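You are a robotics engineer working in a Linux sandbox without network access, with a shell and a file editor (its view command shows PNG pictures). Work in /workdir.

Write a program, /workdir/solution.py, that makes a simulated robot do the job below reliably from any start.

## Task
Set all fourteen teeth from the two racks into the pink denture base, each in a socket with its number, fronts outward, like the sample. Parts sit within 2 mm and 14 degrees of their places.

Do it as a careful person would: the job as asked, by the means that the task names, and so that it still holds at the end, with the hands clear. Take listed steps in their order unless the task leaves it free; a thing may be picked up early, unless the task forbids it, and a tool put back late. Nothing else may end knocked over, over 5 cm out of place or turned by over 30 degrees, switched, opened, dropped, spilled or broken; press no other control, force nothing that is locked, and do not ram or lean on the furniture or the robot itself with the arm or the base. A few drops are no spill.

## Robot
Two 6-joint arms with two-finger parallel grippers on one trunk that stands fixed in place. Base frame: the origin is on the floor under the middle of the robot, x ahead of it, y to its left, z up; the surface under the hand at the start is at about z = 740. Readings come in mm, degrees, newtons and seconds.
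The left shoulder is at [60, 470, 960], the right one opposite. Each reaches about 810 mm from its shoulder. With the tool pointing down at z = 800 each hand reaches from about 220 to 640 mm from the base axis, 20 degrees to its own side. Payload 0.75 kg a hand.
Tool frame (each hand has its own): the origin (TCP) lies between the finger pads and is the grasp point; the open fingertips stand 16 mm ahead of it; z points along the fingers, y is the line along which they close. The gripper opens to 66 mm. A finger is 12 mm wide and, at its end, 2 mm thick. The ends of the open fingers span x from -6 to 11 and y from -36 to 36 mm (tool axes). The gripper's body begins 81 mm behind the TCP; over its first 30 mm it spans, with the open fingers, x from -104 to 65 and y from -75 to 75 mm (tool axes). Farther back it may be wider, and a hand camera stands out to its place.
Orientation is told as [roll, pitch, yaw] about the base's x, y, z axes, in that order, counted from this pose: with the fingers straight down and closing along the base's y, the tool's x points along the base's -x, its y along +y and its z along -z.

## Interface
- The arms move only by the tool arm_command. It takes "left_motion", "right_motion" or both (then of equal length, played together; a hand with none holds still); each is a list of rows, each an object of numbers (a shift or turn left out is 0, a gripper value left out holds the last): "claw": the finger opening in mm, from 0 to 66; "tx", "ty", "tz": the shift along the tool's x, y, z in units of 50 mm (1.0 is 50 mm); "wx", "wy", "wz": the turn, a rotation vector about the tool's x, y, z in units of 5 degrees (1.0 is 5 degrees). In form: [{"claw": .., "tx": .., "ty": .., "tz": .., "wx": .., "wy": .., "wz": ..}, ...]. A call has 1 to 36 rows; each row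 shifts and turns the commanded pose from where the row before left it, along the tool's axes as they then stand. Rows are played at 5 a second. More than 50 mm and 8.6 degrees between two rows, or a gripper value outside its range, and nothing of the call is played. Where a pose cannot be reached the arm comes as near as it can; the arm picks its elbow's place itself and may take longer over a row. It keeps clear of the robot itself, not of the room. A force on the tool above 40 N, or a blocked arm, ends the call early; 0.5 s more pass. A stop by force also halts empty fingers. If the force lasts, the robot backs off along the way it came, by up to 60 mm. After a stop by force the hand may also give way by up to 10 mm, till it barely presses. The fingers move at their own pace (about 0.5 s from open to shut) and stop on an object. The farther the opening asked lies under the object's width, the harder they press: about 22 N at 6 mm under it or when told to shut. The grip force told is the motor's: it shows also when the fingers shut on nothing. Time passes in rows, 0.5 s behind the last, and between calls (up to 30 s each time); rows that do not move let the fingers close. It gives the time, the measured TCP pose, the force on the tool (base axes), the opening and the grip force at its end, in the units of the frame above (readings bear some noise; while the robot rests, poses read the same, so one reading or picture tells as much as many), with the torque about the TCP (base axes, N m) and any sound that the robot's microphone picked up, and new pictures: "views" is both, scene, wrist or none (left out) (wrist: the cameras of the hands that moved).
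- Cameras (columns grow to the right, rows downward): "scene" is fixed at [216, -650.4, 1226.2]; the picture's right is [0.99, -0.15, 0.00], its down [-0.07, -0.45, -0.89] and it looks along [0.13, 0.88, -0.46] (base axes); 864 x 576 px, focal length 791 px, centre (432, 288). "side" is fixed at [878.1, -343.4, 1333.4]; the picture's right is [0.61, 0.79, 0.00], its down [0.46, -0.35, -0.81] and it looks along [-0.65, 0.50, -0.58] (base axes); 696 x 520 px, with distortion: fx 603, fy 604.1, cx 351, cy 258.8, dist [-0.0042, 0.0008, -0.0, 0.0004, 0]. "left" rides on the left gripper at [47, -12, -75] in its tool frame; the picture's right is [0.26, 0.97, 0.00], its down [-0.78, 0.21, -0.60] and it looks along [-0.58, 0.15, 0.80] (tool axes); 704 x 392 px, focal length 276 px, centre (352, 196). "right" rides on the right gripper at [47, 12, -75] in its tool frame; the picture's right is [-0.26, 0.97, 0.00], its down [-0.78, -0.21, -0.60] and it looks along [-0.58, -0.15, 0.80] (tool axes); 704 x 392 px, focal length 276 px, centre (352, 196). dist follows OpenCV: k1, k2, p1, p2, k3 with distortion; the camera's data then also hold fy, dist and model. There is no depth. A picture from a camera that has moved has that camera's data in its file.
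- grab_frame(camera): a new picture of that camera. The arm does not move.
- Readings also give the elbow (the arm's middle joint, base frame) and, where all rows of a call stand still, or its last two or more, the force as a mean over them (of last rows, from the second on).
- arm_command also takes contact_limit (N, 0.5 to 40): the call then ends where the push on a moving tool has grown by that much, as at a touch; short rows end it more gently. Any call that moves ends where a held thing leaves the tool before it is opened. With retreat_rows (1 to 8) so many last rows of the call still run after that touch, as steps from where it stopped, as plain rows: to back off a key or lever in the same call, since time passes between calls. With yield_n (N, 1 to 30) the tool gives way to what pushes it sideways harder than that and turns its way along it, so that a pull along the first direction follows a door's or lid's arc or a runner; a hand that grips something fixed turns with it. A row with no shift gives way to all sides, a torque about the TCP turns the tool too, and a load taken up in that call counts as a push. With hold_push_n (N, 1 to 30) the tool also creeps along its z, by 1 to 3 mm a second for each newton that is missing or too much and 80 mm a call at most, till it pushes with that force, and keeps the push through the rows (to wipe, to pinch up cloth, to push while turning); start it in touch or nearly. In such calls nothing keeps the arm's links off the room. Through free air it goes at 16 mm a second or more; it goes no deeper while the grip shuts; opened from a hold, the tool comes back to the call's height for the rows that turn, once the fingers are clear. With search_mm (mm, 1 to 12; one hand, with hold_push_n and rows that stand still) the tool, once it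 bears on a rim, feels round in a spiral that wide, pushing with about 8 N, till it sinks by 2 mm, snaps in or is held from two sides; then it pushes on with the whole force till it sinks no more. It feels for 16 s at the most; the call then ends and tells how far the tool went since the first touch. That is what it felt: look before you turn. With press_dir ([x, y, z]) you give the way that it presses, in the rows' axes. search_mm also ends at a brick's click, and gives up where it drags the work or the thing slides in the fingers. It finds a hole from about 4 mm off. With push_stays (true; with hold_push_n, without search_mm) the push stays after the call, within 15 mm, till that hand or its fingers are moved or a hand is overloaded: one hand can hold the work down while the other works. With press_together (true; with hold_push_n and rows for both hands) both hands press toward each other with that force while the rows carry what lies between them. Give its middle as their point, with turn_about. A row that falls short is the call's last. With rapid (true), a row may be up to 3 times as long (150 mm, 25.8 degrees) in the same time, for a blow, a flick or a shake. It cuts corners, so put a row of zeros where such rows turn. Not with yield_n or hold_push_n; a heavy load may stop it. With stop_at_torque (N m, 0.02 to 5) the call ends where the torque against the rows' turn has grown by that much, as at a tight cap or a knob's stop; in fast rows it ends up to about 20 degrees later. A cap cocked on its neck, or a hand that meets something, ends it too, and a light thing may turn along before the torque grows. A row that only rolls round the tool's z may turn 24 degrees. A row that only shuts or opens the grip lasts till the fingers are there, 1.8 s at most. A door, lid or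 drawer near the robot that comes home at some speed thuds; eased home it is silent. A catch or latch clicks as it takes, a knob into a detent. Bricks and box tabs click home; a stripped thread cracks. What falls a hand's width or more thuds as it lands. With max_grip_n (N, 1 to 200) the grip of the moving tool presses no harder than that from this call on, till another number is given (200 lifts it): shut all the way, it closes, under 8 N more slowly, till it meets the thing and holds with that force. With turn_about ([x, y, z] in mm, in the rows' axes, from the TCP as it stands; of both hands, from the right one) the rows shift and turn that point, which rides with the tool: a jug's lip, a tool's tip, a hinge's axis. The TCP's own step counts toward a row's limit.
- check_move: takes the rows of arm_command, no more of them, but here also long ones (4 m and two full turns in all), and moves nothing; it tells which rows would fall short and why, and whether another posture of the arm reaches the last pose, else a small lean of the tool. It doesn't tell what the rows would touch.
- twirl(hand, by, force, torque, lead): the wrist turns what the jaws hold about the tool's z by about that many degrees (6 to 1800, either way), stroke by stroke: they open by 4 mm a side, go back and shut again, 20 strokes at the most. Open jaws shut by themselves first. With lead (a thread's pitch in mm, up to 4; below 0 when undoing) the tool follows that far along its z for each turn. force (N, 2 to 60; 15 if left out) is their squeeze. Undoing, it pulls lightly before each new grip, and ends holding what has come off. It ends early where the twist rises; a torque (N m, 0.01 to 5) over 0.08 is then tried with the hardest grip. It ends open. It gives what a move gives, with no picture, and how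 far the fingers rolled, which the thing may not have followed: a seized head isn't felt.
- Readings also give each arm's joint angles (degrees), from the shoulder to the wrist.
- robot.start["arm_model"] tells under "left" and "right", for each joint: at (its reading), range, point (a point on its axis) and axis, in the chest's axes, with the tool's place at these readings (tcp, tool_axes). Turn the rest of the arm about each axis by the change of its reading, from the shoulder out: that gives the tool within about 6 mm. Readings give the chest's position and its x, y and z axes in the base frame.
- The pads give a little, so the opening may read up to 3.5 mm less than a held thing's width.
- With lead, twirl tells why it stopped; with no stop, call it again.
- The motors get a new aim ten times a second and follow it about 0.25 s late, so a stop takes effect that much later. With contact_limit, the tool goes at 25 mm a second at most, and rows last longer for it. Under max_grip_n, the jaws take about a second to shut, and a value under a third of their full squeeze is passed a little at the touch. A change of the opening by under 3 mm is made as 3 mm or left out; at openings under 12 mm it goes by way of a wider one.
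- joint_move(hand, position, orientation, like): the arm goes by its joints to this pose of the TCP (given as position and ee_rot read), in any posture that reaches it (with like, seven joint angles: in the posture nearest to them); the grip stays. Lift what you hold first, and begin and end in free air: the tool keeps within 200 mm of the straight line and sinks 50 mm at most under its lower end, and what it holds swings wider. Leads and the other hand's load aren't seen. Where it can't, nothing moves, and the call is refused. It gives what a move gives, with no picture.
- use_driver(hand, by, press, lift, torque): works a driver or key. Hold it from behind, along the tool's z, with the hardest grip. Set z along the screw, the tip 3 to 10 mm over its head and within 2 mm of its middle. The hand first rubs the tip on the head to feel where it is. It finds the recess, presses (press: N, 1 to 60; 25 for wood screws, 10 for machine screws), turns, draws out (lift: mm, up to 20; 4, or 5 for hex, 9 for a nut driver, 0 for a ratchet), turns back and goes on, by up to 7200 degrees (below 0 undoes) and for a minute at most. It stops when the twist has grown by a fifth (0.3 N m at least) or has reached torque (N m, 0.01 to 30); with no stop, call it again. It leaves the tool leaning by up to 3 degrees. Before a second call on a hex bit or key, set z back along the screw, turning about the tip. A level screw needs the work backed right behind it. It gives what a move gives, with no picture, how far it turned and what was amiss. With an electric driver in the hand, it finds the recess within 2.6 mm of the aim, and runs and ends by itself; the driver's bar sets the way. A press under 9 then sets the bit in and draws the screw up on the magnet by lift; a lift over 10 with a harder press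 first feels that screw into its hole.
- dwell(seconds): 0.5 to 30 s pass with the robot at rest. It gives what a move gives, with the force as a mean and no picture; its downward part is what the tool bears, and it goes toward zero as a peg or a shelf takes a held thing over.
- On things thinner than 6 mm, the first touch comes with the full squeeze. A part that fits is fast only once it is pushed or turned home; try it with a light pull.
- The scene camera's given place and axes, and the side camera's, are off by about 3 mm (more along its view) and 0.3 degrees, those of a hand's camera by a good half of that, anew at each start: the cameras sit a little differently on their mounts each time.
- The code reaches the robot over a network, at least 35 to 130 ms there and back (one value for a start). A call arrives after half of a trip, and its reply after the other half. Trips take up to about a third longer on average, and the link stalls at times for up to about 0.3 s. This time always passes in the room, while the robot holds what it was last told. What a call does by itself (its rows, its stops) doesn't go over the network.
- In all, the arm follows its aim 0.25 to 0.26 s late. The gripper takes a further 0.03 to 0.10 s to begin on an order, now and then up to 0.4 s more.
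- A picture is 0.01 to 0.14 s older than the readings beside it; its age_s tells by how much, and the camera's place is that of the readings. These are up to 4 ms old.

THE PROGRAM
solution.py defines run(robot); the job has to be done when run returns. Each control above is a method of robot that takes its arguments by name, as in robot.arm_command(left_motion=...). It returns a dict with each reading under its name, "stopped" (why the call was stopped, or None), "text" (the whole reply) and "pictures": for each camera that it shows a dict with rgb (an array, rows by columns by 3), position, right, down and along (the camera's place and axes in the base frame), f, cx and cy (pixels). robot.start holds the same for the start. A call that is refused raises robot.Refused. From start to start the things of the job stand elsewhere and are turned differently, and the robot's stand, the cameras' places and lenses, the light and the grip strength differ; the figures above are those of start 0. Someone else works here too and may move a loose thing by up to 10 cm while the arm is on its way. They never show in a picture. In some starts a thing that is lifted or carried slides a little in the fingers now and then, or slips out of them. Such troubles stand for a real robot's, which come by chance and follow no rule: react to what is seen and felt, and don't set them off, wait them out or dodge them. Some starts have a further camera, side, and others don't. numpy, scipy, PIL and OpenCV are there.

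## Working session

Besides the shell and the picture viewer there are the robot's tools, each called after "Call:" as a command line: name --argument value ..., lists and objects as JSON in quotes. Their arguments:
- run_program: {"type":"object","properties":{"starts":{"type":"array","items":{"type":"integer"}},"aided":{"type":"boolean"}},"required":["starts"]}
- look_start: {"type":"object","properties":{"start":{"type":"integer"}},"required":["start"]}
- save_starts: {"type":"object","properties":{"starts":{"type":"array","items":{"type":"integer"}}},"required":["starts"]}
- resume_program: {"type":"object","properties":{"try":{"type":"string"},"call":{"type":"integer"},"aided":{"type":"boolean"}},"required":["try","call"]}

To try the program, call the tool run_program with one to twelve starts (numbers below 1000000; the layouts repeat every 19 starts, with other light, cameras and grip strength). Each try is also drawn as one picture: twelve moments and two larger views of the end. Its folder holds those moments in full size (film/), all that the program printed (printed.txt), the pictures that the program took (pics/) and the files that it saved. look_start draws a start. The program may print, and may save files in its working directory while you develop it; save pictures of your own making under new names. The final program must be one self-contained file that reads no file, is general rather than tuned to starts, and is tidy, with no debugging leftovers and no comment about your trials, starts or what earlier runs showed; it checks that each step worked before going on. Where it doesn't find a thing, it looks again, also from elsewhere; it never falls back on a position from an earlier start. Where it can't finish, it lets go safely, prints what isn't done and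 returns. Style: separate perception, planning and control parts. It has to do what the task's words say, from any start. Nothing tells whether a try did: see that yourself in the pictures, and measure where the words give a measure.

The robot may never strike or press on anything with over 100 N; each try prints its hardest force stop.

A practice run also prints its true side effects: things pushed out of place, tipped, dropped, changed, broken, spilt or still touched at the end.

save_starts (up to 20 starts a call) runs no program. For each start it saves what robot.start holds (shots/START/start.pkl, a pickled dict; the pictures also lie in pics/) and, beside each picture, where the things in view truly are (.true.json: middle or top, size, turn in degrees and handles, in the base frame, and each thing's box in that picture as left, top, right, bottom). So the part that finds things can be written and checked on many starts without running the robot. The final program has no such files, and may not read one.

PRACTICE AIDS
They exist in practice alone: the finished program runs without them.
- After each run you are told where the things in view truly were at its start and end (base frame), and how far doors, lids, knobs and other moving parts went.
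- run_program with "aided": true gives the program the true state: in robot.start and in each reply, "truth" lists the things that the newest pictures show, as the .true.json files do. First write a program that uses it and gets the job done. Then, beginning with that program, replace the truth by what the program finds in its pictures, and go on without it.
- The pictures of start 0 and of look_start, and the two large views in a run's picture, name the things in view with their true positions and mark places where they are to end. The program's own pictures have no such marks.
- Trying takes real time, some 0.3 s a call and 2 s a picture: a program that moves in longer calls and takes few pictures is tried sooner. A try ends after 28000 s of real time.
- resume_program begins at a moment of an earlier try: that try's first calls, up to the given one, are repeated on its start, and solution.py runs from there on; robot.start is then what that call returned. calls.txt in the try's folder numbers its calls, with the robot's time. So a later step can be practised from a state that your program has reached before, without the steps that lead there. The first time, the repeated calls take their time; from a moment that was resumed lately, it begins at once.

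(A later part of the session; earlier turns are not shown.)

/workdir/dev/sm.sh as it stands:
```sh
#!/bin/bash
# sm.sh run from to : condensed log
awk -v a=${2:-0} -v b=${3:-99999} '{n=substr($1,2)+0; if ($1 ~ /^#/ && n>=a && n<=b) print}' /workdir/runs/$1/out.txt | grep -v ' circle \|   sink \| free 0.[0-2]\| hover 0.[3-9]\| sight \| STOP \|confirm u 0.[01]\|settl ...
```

```bash
cd /workdir; W=190 dev/sm.sh 016_start12 86 640
```

```text
#86 examined central [541.9 221.2 742.1] yaw -114 tilt 105 3 u 0.15 lead 1.53 dz -6.9 | central d[-4.9 1.8 0.9] yaw -118 tilt 108
#86 base [512.9 11.5 804.5] -53.03257631870951 missing []
#86 ----- canine [400.3 -36.7 748.8] for 3 left right lean 8 skew 0  w 6.5
#90 confirm u 0.20 [-0.3 -0.5 0.0 0.0 0.0 0.7]
#100 settled [0.2 -0.2 0.1]
#101 confirm u 0.21 [0.6 0.6 0.0 0.0 0.0 1.4]
#102 gripped 4.8 5.3 5.3
#103 in hand u 0.10 [-0.2 0.1 -0.0 0.1 1.6 0.5] tip [0.2 0.1 -0.1] w 4.8 tilt 1 | canine d[-1.5 3.1 0.3] yaw 118 tilt 4
#103 put down [438.0 -94.0 740.0] yaw -150 tilt 0
#108 down [438.1 -92.2 740.0] tilt 0.1
#113 examined canine [437.6 -94.5 749.0] yaw -152 tilt 0 3 u 0.09 lead 1.81 dz -0.8 | canine d[-1.6 3.5 0.0] yaw -148 tilt 0
#113 ----- lateral [372.3 117.3 748.1] for 2 right right lean 28 skew 0  w 5.4
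#116 settled [0.0 -0.2 0.6]
#118 gripped 3.8 4.2 4.2
#119 slid? u 0.11 0.10 [1.0 -0.0 -1.2 -4.1 -1.5 -0.6]
#119 in hand u 0.11 [1.1 -0.2 -0.5 -3.2 -1.4 0.7] tip [0.9 0.4 0.1] w 3.8 tilt 3 | lateral d[-2.9 1.4 -0.5] yaw -27 tilt 3
#120 in hand u 0.06 [0.0 0.0 -0.2 -0.8 -0.0 -0.3] tip [0.1 0.1 -0.2] w 3.8 tilt 9 | lateral d[-2.6 3.9 0.0] yaw -46 tilt 10
#132 sunk [0.7 0.3 3.8] -> [-0.8 0.3 -5.7] room 10.7 10.6 3.8 aim [0.0 0.0 0.0]
#132 letting go [-0.8 0.3 -5.7]
#137 seats 2 2 right 2 []
#137 inspected | lateral d[-1.9 3.8 -0.1] yaw -21 tilt 0
#137 ----- molar [461.1 -224.7 747.7] for 7 right right lean -26 skew 0  w 9.8
#147 settled [0.3 -0.5 0.7]
#149 gripped 8.6 8.6 8.6
#150 slid? u 0.16 0.14 [0.3 -0.6 0.2 -11.5 1.9 -0.3]
#150 in hand u 0.16 [0.2 -0.7 0.0 -3.0 0.5 -0.6] tip [0.3 -0.0 0.2] w 8.6 tilt 3 | molar d[0.2 4.1 0.0] yaw 18 tilt 0
#150 put down [416.0 -148.0 740.0] yaw -45 tilt 0
#155 down [413.1 -152.5 740.0] tilt 0.4
#160 examined molar [416.9 -151.5 747.6] yaw 136 tilt 0 3 u 0.14 lead 1.60 dz -1.7 | molar d[-0.9 2.5 0.4] yaw -44 tilt 0
#160 ----- canine [472.8 -160.7 748.8] for 3 right right lean 34 skew 0 rolling w 6.9
#167 gripped 5.4 5.7 5.7
#168 in hand u 0.09 [-0.6 -0.2 -0.3 0.6 1.4 -7.2] tip [-0.2 -1.4 -0.6] w 5.4 tilt 7 | canine d[-0.7 3.3 -0.2] yaw 67 tilt 7
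#169 in hand u 0.10 [-0.1 0.1 -0.1 0.8 1.1 -0.1] tip [0.1 -0.0 -0.2] w 5.4 tilt 36 | canine d[-2.9 2.6 -0.3] yaw -16 tilt 34
#178 sunk [0.3 0.6 4.0] -> [0.1 0.3 -3.9] room 5.0 4.7 5.4 aim [0.0 0.0 0.0]
#178 letting go [0.1 0.3 -3.9]
#183 seats 2 3 right 2 [('2 right', '0.60')]
#183 inspected | canine d[-2.3 4.2 0.9] yaw -1 tilt 0
#183 ----- premolar [375.0 -80.3 747.8] for 5 right right lean 28 skew 0  w 8.2
#187 settled [0.2 -0.2 0.2]
#189 gripped 7.0 7.0 7.0
#190 in hand u 0.08 [0.5 -0.3 0.0 0.3 -1.6 -1.0] tip [0.2 -0.5 0.4] w 6.7 tilt 2 | premola d[-0.1 2.8 0.4] yaw 22 tilt 0
#191 in hand u 0.07 [-0.2 0.1 -0.2 0.0 2.1 0.1] tip [0.3 0.1 -0.5] w 6.7 tilt 11 | premola d[-2.3 2.8 0.3] yaw -129 tilt 10
#208 sunk [0.1 0.1 2.6] -> [0.5 -0.4 -5.5] room 8.5 8.5 6.7 aim [0.0 0.0 0.0]
#208 letting go [0.5 -0.4 -5.5]
#211 TROUBLE the right arm stopped:  3 (right hand): the held thing left the tool; the commanded pose is now the measured one
#217 seats 2 5 right 2 [('2 right', '0.40')]
#218 seats 3 5 right 3 []
#218 inspected | premola d[-1.6 3.9 -0.1] yaw -162 tilt 0
#218 ----- canine [437.6 -94.5 749.0] for 3 left left lean 28 skew 0  w 6.5
#232 settled [2.6 -1.7 5.6]
#232 TROUBLE the fingers could not be brought round the canine
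#236 ----- premolar [560.5 -251.0 747.8] for 4 right right lean 34 skew 0  w 8.2
#241 settled [0.4 -0.2 -0.6]
#243 gripped 7.0 7.0 7.0
#244 in hand u 0.08 [-0.1 -0.1 0.0 0.8 0.8 -1.0] tip [0.1 -0.4 -0.1] w 7.0 tilt 2 | premola d[0.3 5.0 0.6] yaw -42 tilt 0
#245 in hand u 0.08 [-0.1 0.1 -0.3 -0.7 0.9 -0.1] tip [0.2 0.2 -0.4] w 7.0 tilt 31 | premola d[-1.8 3.2 0.0] yaw -2 tilt 29
#266 sunk [1.2 2.1 6.1] -> [0.9 1.7 -0.5] room 6.1 6.1 7.0 aim [0.0 0.0 0.0]
#268 in hand u 0.09 [0.0 0.0 0.0 0.0 0.0 0.0] tip [0.0 -0.0 0.0] w 7.0 tilt 32 | premola d[-1.7 3.5 0.5] yaw -5 tilt 31
#278 sunk [0.3 0.2 4.8] -> [0.2 -0.6 -4.1] room 6.1 6.1 6.7 aim [-0.4 -0.3 0.2]
#278 letting go [0.2 -0.6 -4.1]
#281 TROUBLE the right arm stopped:  3 (right hand): the held thing left the tool; the commanded pose is now the measured one
#287 seats 2 4 right -0.5 [('2 right', '0.64')]
#288 seats 3 4 right 0.5 []
#289 seats 4 4 right 1.5 []
#289 inspected | premola d[-1.0 3.9 -0.1] yaw 10 tilt 0
#289 ----- molar [416.9 -151.5 747.6] for 7 right right lean 34 skew 0  w 9.8
#297 gripped 8.6 8.6 8.6
#298 in hand u 0.08 [-0.1 -0.3 0.4 0.1 -0.9 0.2] tip [-0.4 -0.3 0.4] w 8.6 tilt 1 | molar d[0.3 1.9 0.2] yaw -44 tilt 1
#299 in hand u 0.07 [0.1 -0.1 0.0 -0.5 0.3 -0.1] tip [0.1 -0.0 0.0] w 8.6 tilt 13 | molar d[-2.3 3.4 0.1] yaw -149 tilt 13
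#310 sunk [0.4 0.5 4.2] -> [0.7 0.4 -6.0] room 8.4 8.4 8.6 aim [0.0 0.0 0.0]
#310 letting go [0.7 0.4 -6.0]
#315 seats 2 7 right -0.5 [('2 right', '0.50')]
#316 seats 3 7 right 0.5 [('2 right', '0.63')]
#317 seats 4 7 right 1.5 [('2 right', '0.63')]
#317 inspected | molar d[-1.8 4.4 -0.1] yaw -148 tilt 0
#317 ----- molar [575.7 -123.5 747.7] for 6 right right lean 28 skew 0  w 9.8
#325 settled [0.2 -0.5 -0.3]
#327 gripped 8.6 8.6 8.6
#328 in hand u 0.06 [-0.2 -0.1 0.2 -0.1 0.5 -0.5] tip [-0.1 -0.2 0.1] w 8.6 tilt 1 | molar d[-0.6 4.5 0.2] yaw 84 tilt 0
#329 in hand u 0.07 [0.0 0.0 0.0 0.0 0.0 0.0] tip [-0.0 -0.0 0.0] w 8.6 tilt 14 | molar d[-2.9 3.0 -0.9] yaw 59 tilt 14
#348 sunk [0.6 0.2 3.4] -> [0.3 0.0 -5.4] room 5.5 5.5 8.6 aim [0.0 0.0 0.0]
#348 letting go [0.3 0.0 -5.4]
#353 seats 2 6 right -0.5 [('2 right', '0.47')]
#354 seats 3 6 right 0.5 [('2 right', '0.55')]
#355 seats 4 6 right 1.5 [('2 right', '0.55')]
#355 inspected | molar d[-1.5 4.2 -0.1] yaw 26 tilt 0
#355 ----- premolar [399.1 282.7 747.8] for 5 left left lean 15 skew 0  w 5.9
#361 settled [-0.4 0.4 -0.6]
#363 gripped 4.5 4.7 4.7
#364 in hand u 0.05 [-0.1 0.3 0.0 -1.8 0.7 1.7] tip [-0.0 0.8 -0.1] w 4.5 tilt 3 | premola d[-3.2 1.9 0.5] yaw 82 tilt 2
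#365 in hand u 0.05 [0.0 0.1 0.1 0.1 1.1 -0.3] tip [0.2 0.0 0.0] w 4.5 tilt 2 | premola d[-3.5 2.9 0.4] yaw -129 tilt 1
#378 sunk [0.5 -0.8 4.8] -> [-0.1 0.9 -5.7] room 8.7 8.5 4.5 aim [0.0 0.0 0.0]
#378 letting go [-0.1 0.9 -5.7]
#383 seats 2 5 left 2 []
#383 inspected | premola d[-1.5 4.0 -0.1] yaw -123 tilt 0
#383 ----- molar [403.9 18.8 747.7] for 7 left left lean 15 skew 0  w 9.0
#395 settled [-0.1 -0.3 -0.7]
#397 gripped 7.4 7.8 7.8
#398 slid? u 0.11 0.10 [-0.1 0.7 2.2 -1.3 2.1 -2.7]
#398 in hand u 0.11 [0.0 0.1 0.2 -0.5 -0.2 0.3] tip [-0.1 0.2 0.2] w 7.4 tilt 1 | molar d[-1.9 3.2 -0.3] yaw -29 tilt 1
#399 in hand u 0.07 [0.0 0.1 0.2 -0.6 2.6 -2.6] tip [0.4 -0.2 0.1] w 7.4 tilt 2 | molar d[-3.3 4.0 0.3] yaw 38 tilt 5
#414 sunk [0.5 -0.1 3.5] -> [-0.2 0.0 -5.7] room 9.0 8.9 7.4 aim [0.0 0.0 0.0]
#414 letting go [-0.2 0.0 -5.7]
#419 seats 2 7 left 2 []
#419 inspected | molar d[-1.2 3.6 -0.1] yaw 40 tilt 0
#419 ----- molar [380.6 193.7 747.8] for 6 left left lean 15 skew 0  w 9.0
#429 gripped 7.4 7.8 7.8
#430 in hand u 0.08 [-0.3 0.0 0.4 1.3 1.0 2.9] tip [-0.2 0.2 0.1] w 7.4 tilt 2 | molar d[-2.4 1.3 -0.5] yaw 71 tilt 1
#431 in hand u 0.06 [0.0 0.1 0.3 -0.2 0.9 -0.8] tip [0.1 0.1 0.2] w 7.4 tilt 2 | molar d[-3.0 4.0 0.0] yaw -135 tilt 0
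#452 sunk [0.5 -0.2 6.4] -> [-0.7 1.0 -5.7] room 6.0 2.9 7.0 aim [0.0 0.0 0.0]
#455 letting go [-0.9 1.4 -4.0]
#460 seats 2 6 left 2 [('5 left', '0.00'), ('7 left', '0.00')]
#461 seats 3 6 left 0.5 [('5 left', '0.00'), ('7 left', '0.00')]
#462 seats 4 6 left -1.0 [('5 left', '0.00'), ('7 left', '0.00')]
#463 seats 5 6 left 0.0 [('5 left', '0.00'), ('7 left', '0.00')]
#463 inspected | molar d[-2.6 2.7 -0.1] yaw -133 tilt 0
#463 search [513.4 10.8 804.5] ['molar', 'premolar']
#470 nothing at [623.3 37.3 750.2]
#486 examined molar [566.2 55.5 744.3] yaw -68 tilt 82 3 u 0.12 lead 1.40 dz -6.1 | molar d[-3.2 4.5 -0.3] yaw 152 tilt 83
#489 nothing at [389.6 26.5 750.2]
#492 nothing at [371.2 246.0 750.2]
#495 nothing at [585.2 43.4 750.2]
#498 nothing at [504.9 181.2 750.2]
#501 nothing at [480.6 13.6 750.2]
#512 nothing at [756.3 -330.3 750.2]
#512 ----- premolar [607.5 -34.5 747.8] for 5 left right lean 39 skew 30  w 8.1
#526 settled [-0.0 -0.0 -0.4]
#528 gripped 6.4 6.9 6.9
#529 in hand u 0.06 [-0.4 -0.1 -0.0 1.4 0.3 -0.7] tip [-0.3 -0.3 -0.3] w 6.4 tilt 1 | premola d[-2.6 3.7 -0.5] yaw 27 tilt 0
#530 in hand u 0.07 [0.1 0.1 -0.2 2.5 -1.0 1.1] tip [0.0 0.0 0.0] w 6.4 tilt 54 | premola d[-2.8 3.3 -1.0] yaw 102 tilt 54
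#539 sunk [0.4 0.2 3.2] -> [-0.5 0.2 -3.1] room 3.9 3.8 6.4 aim [0.0 0.0 0.0]
#539 letting go [-0.5 0.2 -3.1]
#544 seats 2 5 left 2 [('2 right', '0.50'), ('5 left', '0.44')]
#545 seats 3 5 left 2 [('5 left', '0.44')]
#546 seats 4 5 left 3 [('2 right', '0.50'), ('5 left', '0.44')]
#547 seats 5 5 left 4 [('2 right', '0.41'), ('5 left', '0.44')]
#547 inspected | molar d[-2.0 3.5 -0.1] yaw -134 tilt 0
#547 search [512.4 9.8 804.5] ['premolar', 'premolar', 'lateral']
#557 examined premolar [568.5 202.7 749.9] yaw 105 tilt 0 3 u 0.51 lead 1.04 dz 2.8 | central d[-31.5 20.3 -6.9] yaw -118 tilt 108
#562 STRAY premolar [496.3 30.8 808.1] yaw 63 tilt 3 u 0.31 lead 1.15 | premola d[-1.3 0.2 -3.1] yaw 55 tilt 0
#578 STRAY premolar [504.6 -15.2 805.0] yaw 15 tilt 20 u 0.68 lead inf | canine d[2.4 5.2 1.0] yaw -3 tilt 0
#578 STRAY premolar [540.7 29.4 789.2] yaw 21 tilt 80 u 0.36 lead 1.01 | molar d[-1.7 -28.4 15.8] yaw -149 tilt 0
#578 ----- premolar [496.3 30.8 808.1] for 5 left right lean 28 skew 0  w 8.2
#580 confirm u 0.36 [0.6 -1.0 -0.0 0.0 0.0 1.3]
#583 settled [-0.0 0.4 0.1]
#584 confirm u 0.54 [0.3 -1.2 -0.0 0.0 0.0 1.2]
#585 pinched 7.0 6.0 22.4
#586 gripped 7.0 7.0 7.0
#587 slid? u 0.18 0.16 [3.1 0.2 -2.2 -1.5 -7.7 1.5]
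#587 in hand u 0.18 [2.3 0.2 -0.6 -0.8 -2.0 0.7] tip [2.0 0.4 0.7] w 7.0 tilt 4 | premola d[-1.4 3.2 -2.6] yaw 55 tilt 4
#587 put down [426.0 -168.0 740.0] yaw 120 tilt 0
#591 down [426.7 -167.2 742.1] tilt 0.2
#596 examined premolar [424.0 -164.6 742.3] yaw 99 tilt 82 3 u 0.22 lead 1.69 dz -7.8 | premola d[-1.0 2.6 -0.3] yaw 107 tilt 81
#596 ----- premolar [424.0 -164.6 742.3] for 5 left right lean 40 skew 7  w 8.2
#603 pinched 7.7 6.0 6.2
#604 gripped 7.7 6.4 7.0
#605 in hand u 0.06 [-0.1 -0.2 -0.2 0.4 1.2 1.7] tip [0.2 -0.0 -0.3] w 7.7 tilt 83 | premola d[-1.1 3.5 -0.3] yaw 113 tilt 81
#606 in hand u 0.08 [-0.0 -0.1 -0.4 -0.8 -0.5 0.1] tip [0.0 -0.0 -0.4] w 7.7 tilt 23 | premola d[-2.3 3.2 -0.5] yaw 49 tilt 21
#615 sunk [0.4 0.7 4.1] -> [-0.3 -0.5 -5.4] room 6.4 6.4 7.7 aim [0.0 0.0 0.0]
#615 letting go [-0.3 -0.5 -5.4]
#620 seats 2 5 left 2 [('5 left', '0.26')]
#621 seats 3 5 left 3 []
#621 inspected | premola d[-1.6 4.0 -0.1] yaw 55 tilt 0
#621 ----- molar [566.2 55.5 744.3] for 7 left left lean -124 skew 9  w 10.0
#639 settled [2.6 -0.7 6.7]
#639 TROUBLE the fingers could not be brought round the molar
```

View /workdir/runs/016_start12/film.png

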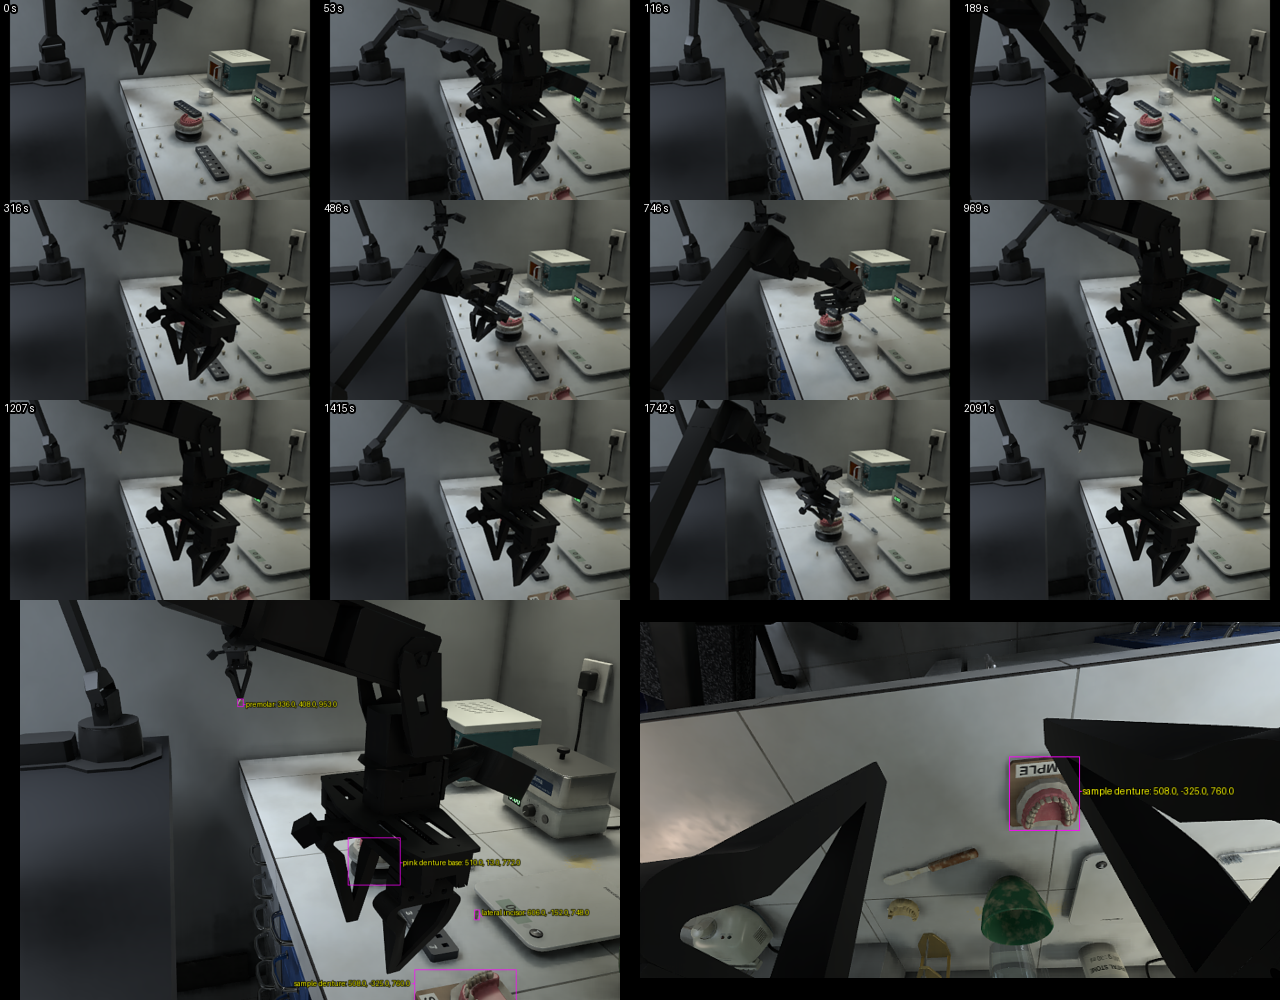

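```bash
cd /workdir; export OMP_NUM_THREADS=1; cat dev/h3.py; cat dev/h6.py; python3 dev/h6.py 016_start12 440 460; sed -n '/^#430/,/^#463/p' runs/016_start12/out.txt | cut -c1-170
```

```text
exec(open('/workdir/dev/kv.py').read())
L=load(sys.argv[1]);ims=[]
for n in map(int,sys.argv[2:]):
    for c,p in L[n]['pictures'].items():
        im=np.ascontiguousarray(p['rgb']);im=np.clip(im*(200/np.percentile(im,90)),0,255).astype(np.uint8);cv2.putText(im,str(n),(4,14),0,.5,(0,255,0),1);ims.append(im)
save(tile(ims,2))
exec(open('/workdir/dev/kv.py').read())
L,K,ch=keeps(sys.argv[1]);a,b=map(int,sys.argv[2:4]);cal={}
for k in K:
    for d in k.get('views',[]):
        if k['n']<=b or d['hand'] not in cal: c=Calibration(ch[d['hand']],d['cal'][1]);c.values=d['cal'][0];cal[d['hand']]=c
for n in range(a,b+1):
    r=L[n];h='left' if 'left_motion' in r['kw'] else 'right' if 'right_motion' in r['kw'] else None
    if not h: print(n,r['call']);continue
    rows=r['kw'][h+'_motion'];j=ch[h].solve(measured(r,h));T=cal[h].tool(j);low=carry(T,finger_points(r[h+'_width']))[:,2].min();body=carry(T,BODY_POINTS)[:,2].min()
    print(n,h[0],len(rows),'mm',np.array([50*length([x['tx'],x['ty'],x['tz']]) for x in rows[:4]]).round(1),rows[0].get('claw',''),'tip',carry(T,FINGERTIP).round(1),'low %.1f body %.0f w %.1f'%(low,body,r[h+'_width']),'F',np.array(r[h+'_force']).round(),(r['stopped'] or '')[60:80])
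440 l 3 mm [16.00 0.00 15.30]  tip [502.60 36.00 821.50] low 820.0 body 882 w 7.4 F [3.00 -3.00 -1.00] 
441 l 3 mm [2.40 0.00 2.00]  tip [502.40 36.10 822.30] low 820.8 body 883 w 7.4 F [-7.00 7.00 -3.00] 
442 l 3 mm [2.30 0.00 2.10]  tip [503.00 35.10 824.50] low 823.0 body 885 w 7.4 F [1.00 -1.00 -1.00] 
443 l 3 mm [17.90 0.00 15.10]  tip [502.70 36.20 824.30] low 822.8 body 885 w 7.4 F [1.00 -1.00 -0.00] 
444 l 3 mm [15.90 0.00 15.40]  tip [503.60 34.90 821.60] low 820.2 body 882 w 7.4 F [-3.00 3.00 -1.00] 
445 l 3 mm [2.30 0.00 2.20]  tip [502.00 36.10 821.50] low 820.1 body 883 w 7.4 F [-3.00 3.00 -0.00] 
446 l 3 mm [2.30 0.00 2.10]  tip [502.00 35.70 822.00] low 820.6 body 883 w 7.4 F [-5.00 4.00 -1.00] 
447 l 3 mm [1.10 0.00 0.90]  tip [502.20 35.80 822.30] low 820.9 body 884 w 7.4 F [1.00 -1.00 -0.00] 
448 l 2 mm [21.70 0.00]  tip [500.50 37.80 815.50] low 814.1 body 878 w 7.4 F [-12.00 12.00 2.00] 
449 l 2 mm [3.10 0.00]  tip [501.00 37.20 815.50] low 814.1 body 878 w 7.4 F [-5.00 5.00 5.00] 
450 l 2 mm [3.10 0.00]  tip [501.30 36.50 815.00] low 813.6 body 877 w 7.4 F [-9.00 8.00 3.00] 
451 l 2 mm [3.10 0.00]  tip [501.60 36.50 814.10] low 812.7 body 876 w 7.4 F [-0.00 -0.00 5.00] 
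452 l 2 mm [3.10 0.00]  tip [501.10 36.90 810.20] low 808.9 body 873 w 7.0 F [-7.00 5.00 5.00] 
453 l 3 mm [40.30 0.00 15.50]  tip [501.30 37.30 810.90] low 809.6 body 874 w 7.0 F [1.00 0.00 -2.00] 
454 l 3 mm [16.80 0.00 16.20]  tip [501.60 37.10 811.30] low 810.0 body 874 w 7.0 F [-2.00 2.00 -2.00] 
455 l 3 mm [16.10 0.00 16.00]  tip [500.80 37.20 811.90] low 810.6 body 875 w 7.0 F [-3.00 3.00 -2.00] 
456 grab_frame
457 l 2 mm [1.30 0.00] 11.0 tip [500.90 37.30 812.80] low 811.5 body 875 w 11.2 F [4.00 -2.00 0.00] 
458 l 6 mm [24.70 6.50 6.50 6.50]  tip [500.20 38.50 839.00] low 837.7 body 902 w 11.2 F [-6.00 7.00 -3.00] 
459 l 6 mm [16.00 8.80 6.50 8.00] 66.0 tip [511.60 15.00 834.20] low 831.7 body 877 w 65.9 F [3.00 -4.00 -1.00] 
460 l 10 mm [26.40 31.50 4.00 3.40] 66.0 tip [519.00 22.00 829.80] low 826.4 body 856 w 65.9 F [10.00 -7.00 -2.00] 
#430 t862 in hand u 0.08 [-0.3 0.0 0.4 1.3 1.0 2.9] tip [-0.2 0.2 0.1] w 7.4 tilt 2 | TRUE molar d[-2.4 1.3 -0.5] yaw 71 tilt 1
#431 t866 in hand u 0.06 [0.0 0.1 0.3 -0.2 0.9 -0.8] tip [0.1 0.1 0.2] w 7.4 tilt 2 | TRUE molar d[-3.0 4.0 0.0] yaw -135 tilt 0
#431 t866 sight 0.92 0.30 [-0.2 -0.8 0.0 -0.0 -0.0 -1.6]
#431 t866 free 0.00
#433 t870 sight 0.82 0.35 [-0.6 0.8 0.0 -0.0 0.0 -0.3]
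#447 t887   sink 12.4 12.4 F-0.3
#448 t888   sink 5.5 6.4 F1.5
#449 t889   sink 5.5 3.4 F4.8
#450 t890   sink 5.0 0.4 F3.0
#451 t891   sink 4.1 -2.6 F4.8
#452 t892   sink 0.3 -5.6 F5.4
#452 t892 sunk [0.5 -0.2 6.4] -> [-0.7 1.0 -5.7] room 6.0 2.9 7.0 aim [0.0 0.0 0.0]
#455 t895 letting go [-0.9 1.4 -4.0]
#459 t900 sight 0.87 0.35 [0.8 0.4 0.0 -0.0 0.0 1.4]
#460 t903 sight 0.89 0.28 [0.2 -0.3 0.0 -0.0 -0.0 0.0]
#460 t903 seats 2 6 left 2 [('5 left', '0.00'), ('7 left', '0.00')]
#461 t907 sight 0.89 0.32 [-0.5 0.1 0.0 -0.0 -0.0 -1.0]
#461 t907 seats 3 6 left 0.5 [('5 left', '0.00'), ('7 left', '0.00')]
#462 t909 sight 0.88 0.34 [0.4 -0.2 0.0 -0.0 -0.0 0.2]
#462 t909 seats 4 6 left -1.0 [('5 left', '0.00'), ('7 left', '0.00')]
#463 t911 sight 0.87 0.28 [0.2 0.2 0.0 -0.0 0.0 0.0]
```

```bash
cd /workdir; W=190 dev/sm.sh 016_start3807 112 400 | head -90
```

```text
#112 slid? u 0.13 0.10 [-0.2 0.1 2.0 -7.0 8.0 2.6]
#112 in hand u 0.13 [-0.2 -0.2 0.1 -1.0 4.3 2.3] tip [0.7 0.1 0.2] w 8.7 tilt 4 | molar d[8.8 -4.1 -0.6] yaw 124 tilt 0
#113 in hand u 0.08 [0.1 0.3 0.1 -0.1 -0.3 -0.1] tip [0.0 0.3 0.1] w 8.7 tilt 14 | molar d[9.2 -3.0 0.6] yaw 85 tilt 18
#115 TORTURE hover drop molar
#117 TROUBLE test drop
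#123 seats 2 7 right 2 []
#123 inspected 
#123 search [402.7 72.0 822.0] ['molar']
#130 examined molar [474.0 -3.4 744.7] yaw -158 tilt 81 3 u 0.09 lead 1.01 dz -5.2 | molar d[9.0 -3.6 0.3] yaw -61 tilt 79
#131 examined molar [474.0 -3.4 744.6] yaw -62 tilt 81 4 u 0.09 lead 1.01 dz -5.3 | molar d[9.0 -3.6 0.4] yaw -61 tilt 79
#132 examined molar [473.8 -3.6 744.7] yaw -63 tilt 79 5 u 0.09 lead 1.08 dz -4.6 | molar d[9.2 -3.4 0.3] yaw -61 tilt 79
#133 examined molar [473.8 -3.7 744.8] yaw -63 tilt 79 6 u 0.09 lead 1.08 dz -4.6 | molar d[9.2 -3.3 0.2] yaw -61 tilt 79
#133 ----- molar [473.8 -3.7 744.8] for 7 left right lean 67 skew 4  w 9.1
#141 pinched 8.0 6.9 5.5
#142 gripped 8.0 7.9 7.9
#143 in hand u 0.06 [0.3 0.1 0.3 -2.5 -0.6 4.3] tip [0.0 0.7 0.5] w 8.0 tilt 78 | molar d[9.0 -3.4 0.5] yaw -65 tilt 79
#144 slid? u 0.14 0.14 [0.1 0.0 1.0 -3.0 2.2 0.5]
#144 in hand u 0.14 [0.1 -0.0 0.3 -0.9 2.4 0.5] tip [0.1 0.1 -0.1] w 8.0 tilt 69 | molar d[9.8 -2.3 -0.2] yaw 26 tilt 67
#146 TROUBLE the base is no longer where it was
#154 base among [85.0 90.5 89.0 90.2]
#154 base again [377.7 56.2 804.5] 8.0
#155 slid? u 0.14 0.14 [0.1 -0.0 0.4 -1.2 2.3 -0.0]
#155 in hand u 0.14 [0.0 0.0 0.2 -0.7 -0.8 -0.1] tip [-0.1 -0.0 0.3] w 8.0 tilt 68 | molar d[9.7 -1.9 0.2] yaw 25 tilt 68
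#157 TROUBLE the base is no longer where it was
#165 base among [86.0 90.5 89.7 90.3]
#165 base again [377.8 56.7 804.5] 8.0
#166 slid? u 0.13 0.13 [0.0 0.0 0.0 0.0 0.0 0.0]
#166 in hand u 0.13 [0.0 0.0 0.0 0.0 0.0 0.0] tip [-0.0 0.0 0.0] w 8.0 tilt 68 | molar d[9.4 -1.7 0.3] yaw 26 tilt 67
#168 TROUBLE the base is no longer where it was
#176 base among [86.3 90.5 84.8 90.5]
#176 base again [376.7 56.6 804.5] 8.0
#177 slid? u 0.26 0.26 [-0.2 -0.2 2.2 -0.2 -3.3 1.0]
#177 in hand u 0.26 [0.0 0.0 0.0 0.0 0.0 0.0] tip [-0.0 0.0 0.0] w 8.0 tilt 68 | molar d[9.0 -1.9 0.2] yaw 26 tilt 68
#179 TROUBLE the base is no longer where it was
#187 base among [85.1 90.7 89.8 90.1]
#187 base again [377.5 56.6 804.5] 8.0
#188 slid? u 0.13 0.13 [0.0 0.0 0.0 0.0 0.0 0.0]
#188 in hand u 0.13 [0.0 0.0 0.0 0.0 0.0 0.0] tip [-0.0 0.0 0.0] w 8.0 tilt 68 | molar d[9.7 -2.2 0.1] yaw 26 tilt 67
#190 TROUBLE the base is no longer where it was
#198 base among [85.7 90.2 88.1 89.5]
#198 base again [377.9 56.2 804.5] 8.0
#199 slid? u 0.14 0.14 [0.1 -0.1 0.8 -0.0 3.2 -0.4]
#199 in hand u 0.14 [0.0 0.0 0.0 0.0 0.0 0.0] tip [-0.0 0.0 0.0] w 8.0 tilt 68 | molar d[9.5 -1.9 0.5] yaw 26 tilt 67
#201 TROUBLE the base is no longer where it was
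#209 base among [86.4 90.7 88.8 90.0]
#209 base again [377.6 56.6 804.5] 8.0
#210 slid? u 0.17 0.17 [0.0 0.0 0.0 0.0 0.0 0.0]
#210 in hand u 0.17 [0.0 0.0 0.0 0.0 0.0 0.0] tip [-0.0 0.0 0.0] w 8.0 tilt 68 | molar d[9.3 -2.4 0.7] yaw 26 tilt 67
#212 TROUBLE the base is no longer where it was
#220 base among [85.6 90.9 87.7 90.4]
#220 base again [377.5 56.5 804.5] 8.0
#221 slid? u 0.13 0.13 [0.1 -0.1 0.6 -0.2 1.9 -0.4]
#221 in hand u 0.13 [0.0 0.0 0.0 0.0 0.0 0.0] tip [-0.0 0.0 0.0] w 8.0 tilt 68 | molar d[9.6 -2.3 0.8] yaw 26 tilt 67
#223 TROUBLE the base is no longer where it was
#231 base among [86.1 90.9 88.4 90.4]
#231 base again [377.3 56.8 804.5] 8.0
#232 slid? u 0.13 0.14 [0.1 -0.1 0.7 -0.2 2.0 -0.3]
#232 in hand u 0.13 [0.0 -0.0 0.1 0.5 1.9 -0.1] tip [0.1 -0.1 -0.2] w 8.0 tilt 70 | molar d[9.4 -1.9 0.1] yaw 26 tilt 68
#234 TROUBLE the base is no longer where it was
#242 base among [86.8 90.6 89.1 89.8]
#242 base again [377.3 56.6 804.5] 8.0
#243 slid? u 0.15 0.13 [-0.1 0.0 1.0 -6.9 38.5 1.5]
#243 in hand u 0.15 [0.0 0.0 0.0 0.0 0.0 0.0] tip [-0.0 0.0 0.0] w 8.0 tilt 70 | molar d[9.8 -1.9 0.2] yaw 24 tilt 67
#245 TROUBLE the base is no longer where it was
#253 base among [86.3 90.4 88.3 89.7]
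#253 base again [377.7 56.4 804.5] 8.0
#254 slid? u 0.15 0.13 [-0.1 0.0 0.9 -6.1 39.4 1.6]
#254 in hand u 0.15 [0.1 -0.1 0.1 -0.2 -0.7 0.2] tip [-0.0 -0.0 0.2] w 8.0 tilt 70 | molar d[9.4 -2.2 0.8] yaw 24 tilt 68
#256 TROUBLE the base is no longer where it was
#264 base among [87.0 90.9 88.0 90.8]
#264 base again [377.6 56.3 804.5] 8.0
#265 slid? u 0.14 0.14 [-0.1 -0.1 1.6 -1.0 -3.0 -0.7]
#265 in hand u 0.14 [-0.0 -0.0 0.1 -0.4 -1.1 -0.0] tip [-0.1 -0.0 0.2] w 8.0 tilt 69 | molar d[8.8 -1.6 1.1] yaw 25 tilt 68
#267 TROUBLE the base is no longer where it was
#275 base among [86.4 90.6 89.9 89.8]
#275 base again [377.5 56.7 804.5] 8.0
#276 slid? u 0.13 0.13 [0.0 0.0 0.0 0.0 0.0 0.0]
#276 in hand u 0.13 [0.0 0.0 0.0 0.0 0.0 0.0] tip [-0.0 0.0 0.0] w 8.0 tilt 69 | molar d[8.8 -2.2 0.4] yaw 26 tilt 68
#278 TROUBLE the base is no longer where it was
#286 base among [85.7 90.4 89.5 90.0]
#286 base again [377.9 56.5 804.5] 8.0
#287 slid? u 0.13 0.13 [0.0 0.0 0.0 0.0 0.0 0.0]
#287 in hand u 0.13 [0.0 0.0 0.0 0.0 0.0 0.0] tip [-0.0 0.0 0.0] w 8.0 tilt 69 | molar d[9.8 -1.8 1.3] yaw 26 tilt 68
#289 TROUBLE the base is no longer where it was
#297 base among [85.7 90.7 89.2 90.8]
#297 base again [377.0 56.3 804.5] 8.0
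#298 slid? u 0.14 0.13 [-0.0 -0.1 1.0 -0.0 -2.7 -0.6]
#298 in hand u 0.14 [0.0 0.0 0.0 0.0 0.0 0.0] tip [-0.0 0.0 0.0] w 8.0 tilt 69 | molar d[9.7 -1.6 0.9] yaw 26 tilt 68
#300 TROUBLE the base is no longer where it was
#308 base among [85.3 90.3 87.0 90.5]
```

```bash
cd /workdir; export OMP_NUM_THREADS=1; python3 dev/h3.py 016_start12 544 545 546 547; cat src/d_base.py
```

```text
# ======================================================================================
# Perception: the denture base
# ======================================================================================

LIKE_THE_BASE = 0.74        # the least correlation between the base and a drawing of it


def blobs(mask, smallest):
    """The centres and areas of a mask's connected parts."""
    _, _, stats, centres = cv2.connectedComponentsWithStats(mask.astype(np.uint8))
    big = np.flatnonzero(stats[1:, cv2.CC_STAT_AREA] >= smallest) + 1
    return centres[big], stats[big, cv2.CC_STAT_AREA]


def pink_places(view):
    """Where pink things of about the base's size are, were they as high as the base."""
    places = []
    for centre, area in zip(*blobs(cv2.morphologyEx(view.pink.astype(np.uint8), cv2.MORPH_CLOSE,
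                                                    np.ones((5, 5), np.uint8)), 60)):
        place = view.on_level(centre, RIM_Z - 5)
        if 400 < area / view.scale_at(place) ** 2 < 7000:
            places.append(place)
    return places


def draw_base(yaw, eye, filled, scale, half):
    """How red the base looks on the level of its rims, to an eye at some offset, at scale pixels to the millimetre."""
    def pixels(points):
        rays = carry(turn('z', yaw), points) - eye
        return np.round(((eye - rays * eye[2] / rays[:, 2:])[:, :2] * scale + half) * 16).astype(np.int32)

    image = np.zeros((2 * half + 1, 2 * half + 1), np.uint8)
    cv2.fillPoly(image, [pixels(GUM_LINE - PALATE_DEPTH * UP)], 220, cv2.LINE_AA, 4)
    for depth, shade in ((9, 160), (4.5, 180), (0, 250)):
        cv2.polylines(image, [pixels(GUM_LINE - depth * UP)], False, shade, round(GUM_WIDTH * scale) - 1, cv2.LINE_AA, 4)
    cv2.fillPoly(image, [pixels(socket.rim) for socket in SOCKETS], 60, cv2.LINE_AA, 4)
    for shape, seat in crowns_in(filled):
        cv2.fillConvexPoly(image, cv2.convexHull(pixels(carry(seat, shape.surface[::16]))), 20, cv2.LINE_AA, 4)
    return image.astype(np.float32)


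def match_base(view, near, filled, yaws=range(0, 360, 8), sizes=(1.0,)):
    """Find the base within a few centimetres of a place: the match's quality and the base's pose.

    sizes are the apparent sizes to try, for a camera whose height is uncertain.
    """
    scale, half, span, eye = 1.5, 66, 115, view.camera[:3, 3]
    xs, ys = np.meshgrid(*2 * [np.arange(-span, span + 1) / scale])
    ground = np.dstack([near[0] + xs, near[1] + ys, np.full(xs.shape, RIM_Z)])
    seen = view.shows(ground, 0).astype(np.float32)
    above = sample(np.clip(view.redness, 0, None), view.project(ground)) * seen
    correlate = partial(cv2.matchTemplate, method=cv2.TM_CCORR)
    count, total, squares = (correlate(image, np.ones((2 * half + 1,) * 2, np.float32)) for image in (seen, above, above ** 2))

    def match(yaw, size):
        drawing = draw_base(yaw, eye - ground[span, span], filled, scale * size, half) / 250
        mean = correlate(seen, drawing) / (count + 1)
        spreads = (correlate(seen, drawing ** 2) - count * mean ** 2 + 50) * (squares - total ** 2 / (count + 1) + 1)
        _, score, _, (column, row) = cv2.minMaxLoc((correlate(above, drawing) - mean * total) / np.sqrt(spreads))
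        return score, yaw, size, ground[row + half, column + half]

    rough = max((match(yaw, 1.0) for yaw in yaws), key=lambda found: found[0])[1]
    score, yaw, size, place = max((match(yaw, size) for yaw in rough + np.arange(-9, 10, 1.5) for size in sizes),
                                  key=lambda found: found[0])
    return score, standing(*eye + (place - eye) / size, yaw)


def ivory_on_gum(view):
    """A mask of where a view, in the base's frame, shows ivory in place of the pink gum or palate."""
    gum = np.zeros(view.rgb.shape[:2], np.uint8)
    pads = GUM_LINE[:, None] + carry(turn('z', np.arange(0, 360, 45)), (GUM_WIDTH / 2 - 1, 0, -0.5))
    for part in [*np.hstack([pads[1:], pads[:-1]]), GUM_LINE[2:-2]]:
        cv2.fillConvexPoly(gum, cv2.convexHull(view.project(np.vstack([part, part - 5 * UP])).astype(np.int32)), 1)
    red, green, _ = np.moveaxis(view.colour, -1, 0) + 0.04
    return (gum > view.finger_mask) & (view.yellowness - 0.2 * np.log(red / green) > 0.035) & (green > 0.2) & (red < 1.25 * green)


def blocked(teeth, points, directions):
    """Whether rays from some points run into any of some teeth, given as (shape, pose)."""
    samples = (points[:, None] + np.arange(1.0, 17.0)[:, None] * directions[:, None]).reshape(-1, 3)
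    hit = np.zeros(len(samples), bool)
    for shape, frame in teeth:
        near = np.flatnonzero(length(samples - carry(frame, (0, 0, 9))) < 11)
        hit[near] |= shape.lookup(carry(inverse(frame), samples[near]))[:, 0] < 0.6
    return hit.reshape(len(points), 16).any(1)


def seated_teeth(sockets):
    """Shapes and poses, in the base's frame, of the teeth that fill some sockets."""
    return [(SHAPES[socket.kind], socket.seat) for socket in sockets]


def rim_edges(view, base, reach, filled=(), others=()):
    """Match the rims of the empty sockets.  others are further teeth, in the base's frame."""
    sockets = [socket for socket in SOCKETS if socket not in filled]
    corners = np.reshape([socket.rim for socket in sockets], (-1, 3))
    sides = np.reshape([np.roll(socket.rim, -1, 0) for socket in sockets], (-1, 3)) - corners
    points = (corners[:, None] + np.linspace(0.22, 0.78, 4)[:, None] * sides[:, None]).reshape(-1, 3)
    camera = inverse(base) @ view.camera
    pixels = view.project(points, camera)
    along = unit(view.project(points + 0.01 * np.repeat(sides, 4, 0), camera) - pixels)
    outward = along[:, ::-1] * [-1, 1]
    found, clear = find_edges(view.redness, pixels, outward, reach, 0.035)
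    visible = view.shows(carry(base, points))
    visible &= ~blocked(seated_teeth(filled) + list(others), points, unit(camera[:3, 3] - points))
    clear &= visible & (sample(view.pink, found + outward) > 0.5)
    return Edges(view, points[clear], found[clear], outward[clear], visible.sum())


def crown_outline(shape, frame, eye, lowest, margin):
    """The points of a tooth, above some height on it, that an eye sees edge-on; their normals and their rays."""
    crown = shape.surface[shape.surface[:, 2] > lowest]
    spots, faces = carry(frame, crown), shape.lookup(crown)[:, 1:4] @ frame[:3, :3].T
    rays = unit(spots - eye)
    outline = np.abs((faces * rays).sum(1)) < margin
    return spots[outline], faces[outline], rays[outline]


def crown_edges(view, base, reach, filled, others=()):
    """Match the outlines of the seated teeth where no other tooth lies before or behind them."""
    camera, teeth = inverse(base) @ view.camera, seated_teeth(filled)
    points, normals = [np.zeros((0, 3))], [np.zeros((0, 3))]
    for index, (shape, seat) in enumerate(teeth):
        spots, faces, rays = (item[::3] for item in crown_outline(shape, seat, camera[:3, 3], ROOT_LENGTH + 1.5, 0.12))
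        rest = teeth[:index] + teeth[index + 1:] + list(others)
        free = ~(blocked(rest, spots + faces, rays) | blocked(rest, spots + faces, -rays))
        points.append(spots[free])
        normals.append(faces[free])
    points, normals = np.vstack(points), np.vstack(normals)
    pixels = view.project(points, camera)
    outward = unit(view.project(points + 0.01 * normals, camera) - pixels)
    found, clear = find_edges(-view.yellowness, pixels, outward, reach, 0.035)
    visible = view.shows(carry(base, points + normals))
    clear &= visible
    return Edges(view, points[clear], found[clear], outward[clear], visible.sum())


def fit_base(view, base, spread, reaches, filled=(), others=(), focus=(0, 0)):
    """Refine the base's pose on the rims of its sockets and the outlines of its teeth, most closely round a focus.

    spread is how far each of the six coordinates may be off.  Returns the pose and the
    share of the edge points in view that agree with it, less a little where these are few.
    """
    x, agreement = np.zeros(6), 0
    for reach in reaches:
        matches = [find(view, base @ motion(x * spread), reach, filled, others) for find in (rim_edges, crown_edges)]
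        weights = np.concatenate([trust * (1 + 3 * np.exp(-(gap(edges.points, focus) / 8) ** 2))
                                  for edges, trust in zip(matches, (0.8, 0.25))])

        def misfit(x):
            camera = inverse(base @ motion(x * spread)) @ view.camera
            errors = np.concatenate([edges.errors(camera) for edges in matches])
            return errors / np.sqrt(1 + (errors * 4 / reach) ** 2)

        x = least_squares(lambda x: np.r_[weights * misfit(x), x], x, max_nfev=10).x
        agreement = np.sum(np.abs(misfit(x)) < 0.3) / (sum(edges.sought for edges in matches) + 30)
    return base @ motion(x * spread), agreement


def sight_base(view, near, within):
    """The empty base's pose as a view shows it, whether or not its camera is calibrated, and how well it agrees."""
    fits = [fit_base(view, match_base(view, place, (), sizes=(0.88, 0.94, 1.0, 1.06, 1.12))[1], (25, 25, 25, 18, 18, 18), (5, 3, 2, 1.5, 1.5))
            for place in pink_places(view) if gap(place, near) < within]
    return max(fits, key=lambda fit: fit[1], default=(None, 0))


def track_base(view, base, filled, others=(), focus=(0, 0)):
    """The base's pose in a calibrated view; None if it is not about where it was."""
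    likeness, rough = match_base(view, base[:3, 3], filled, [yaw_of(base)])
    found, agreement = fit_base(view, rough, (1, 1, 0.05, 0.01, 0.01, 1), (3, 2, 1.5), filled, others, focus)
    change = step_of(inverse(base) @ found)
    note('sight', '%.2f %.2f' % (likeness, agreement), change)  #DEV
    seen = likeness > LIKE_THE_BASE or agreement > 0.25
    return found if seen and length(change[:2]) < 12 and abs(change[5]) < 9 else None


def base_among(views, near, filled):
    """The base's pose as the best of some calibrated views shows it, if it has been moved from a place; or None."""
    matches = [match_base(view, place, filled) for view in views for place in pink_places(view) if gap(place, near) < 180]
    note('base among', np.array([100 * match[0] for match in matches]))  #DEV
    return max((match for match in matches if match[0] > LIKE_THE_BASE), key=lambda match: match[0], default=(0, None))[1]


def levelled(base):
    return standing(*base[:2, 3], RIM_Z, yaw_of(base))
```

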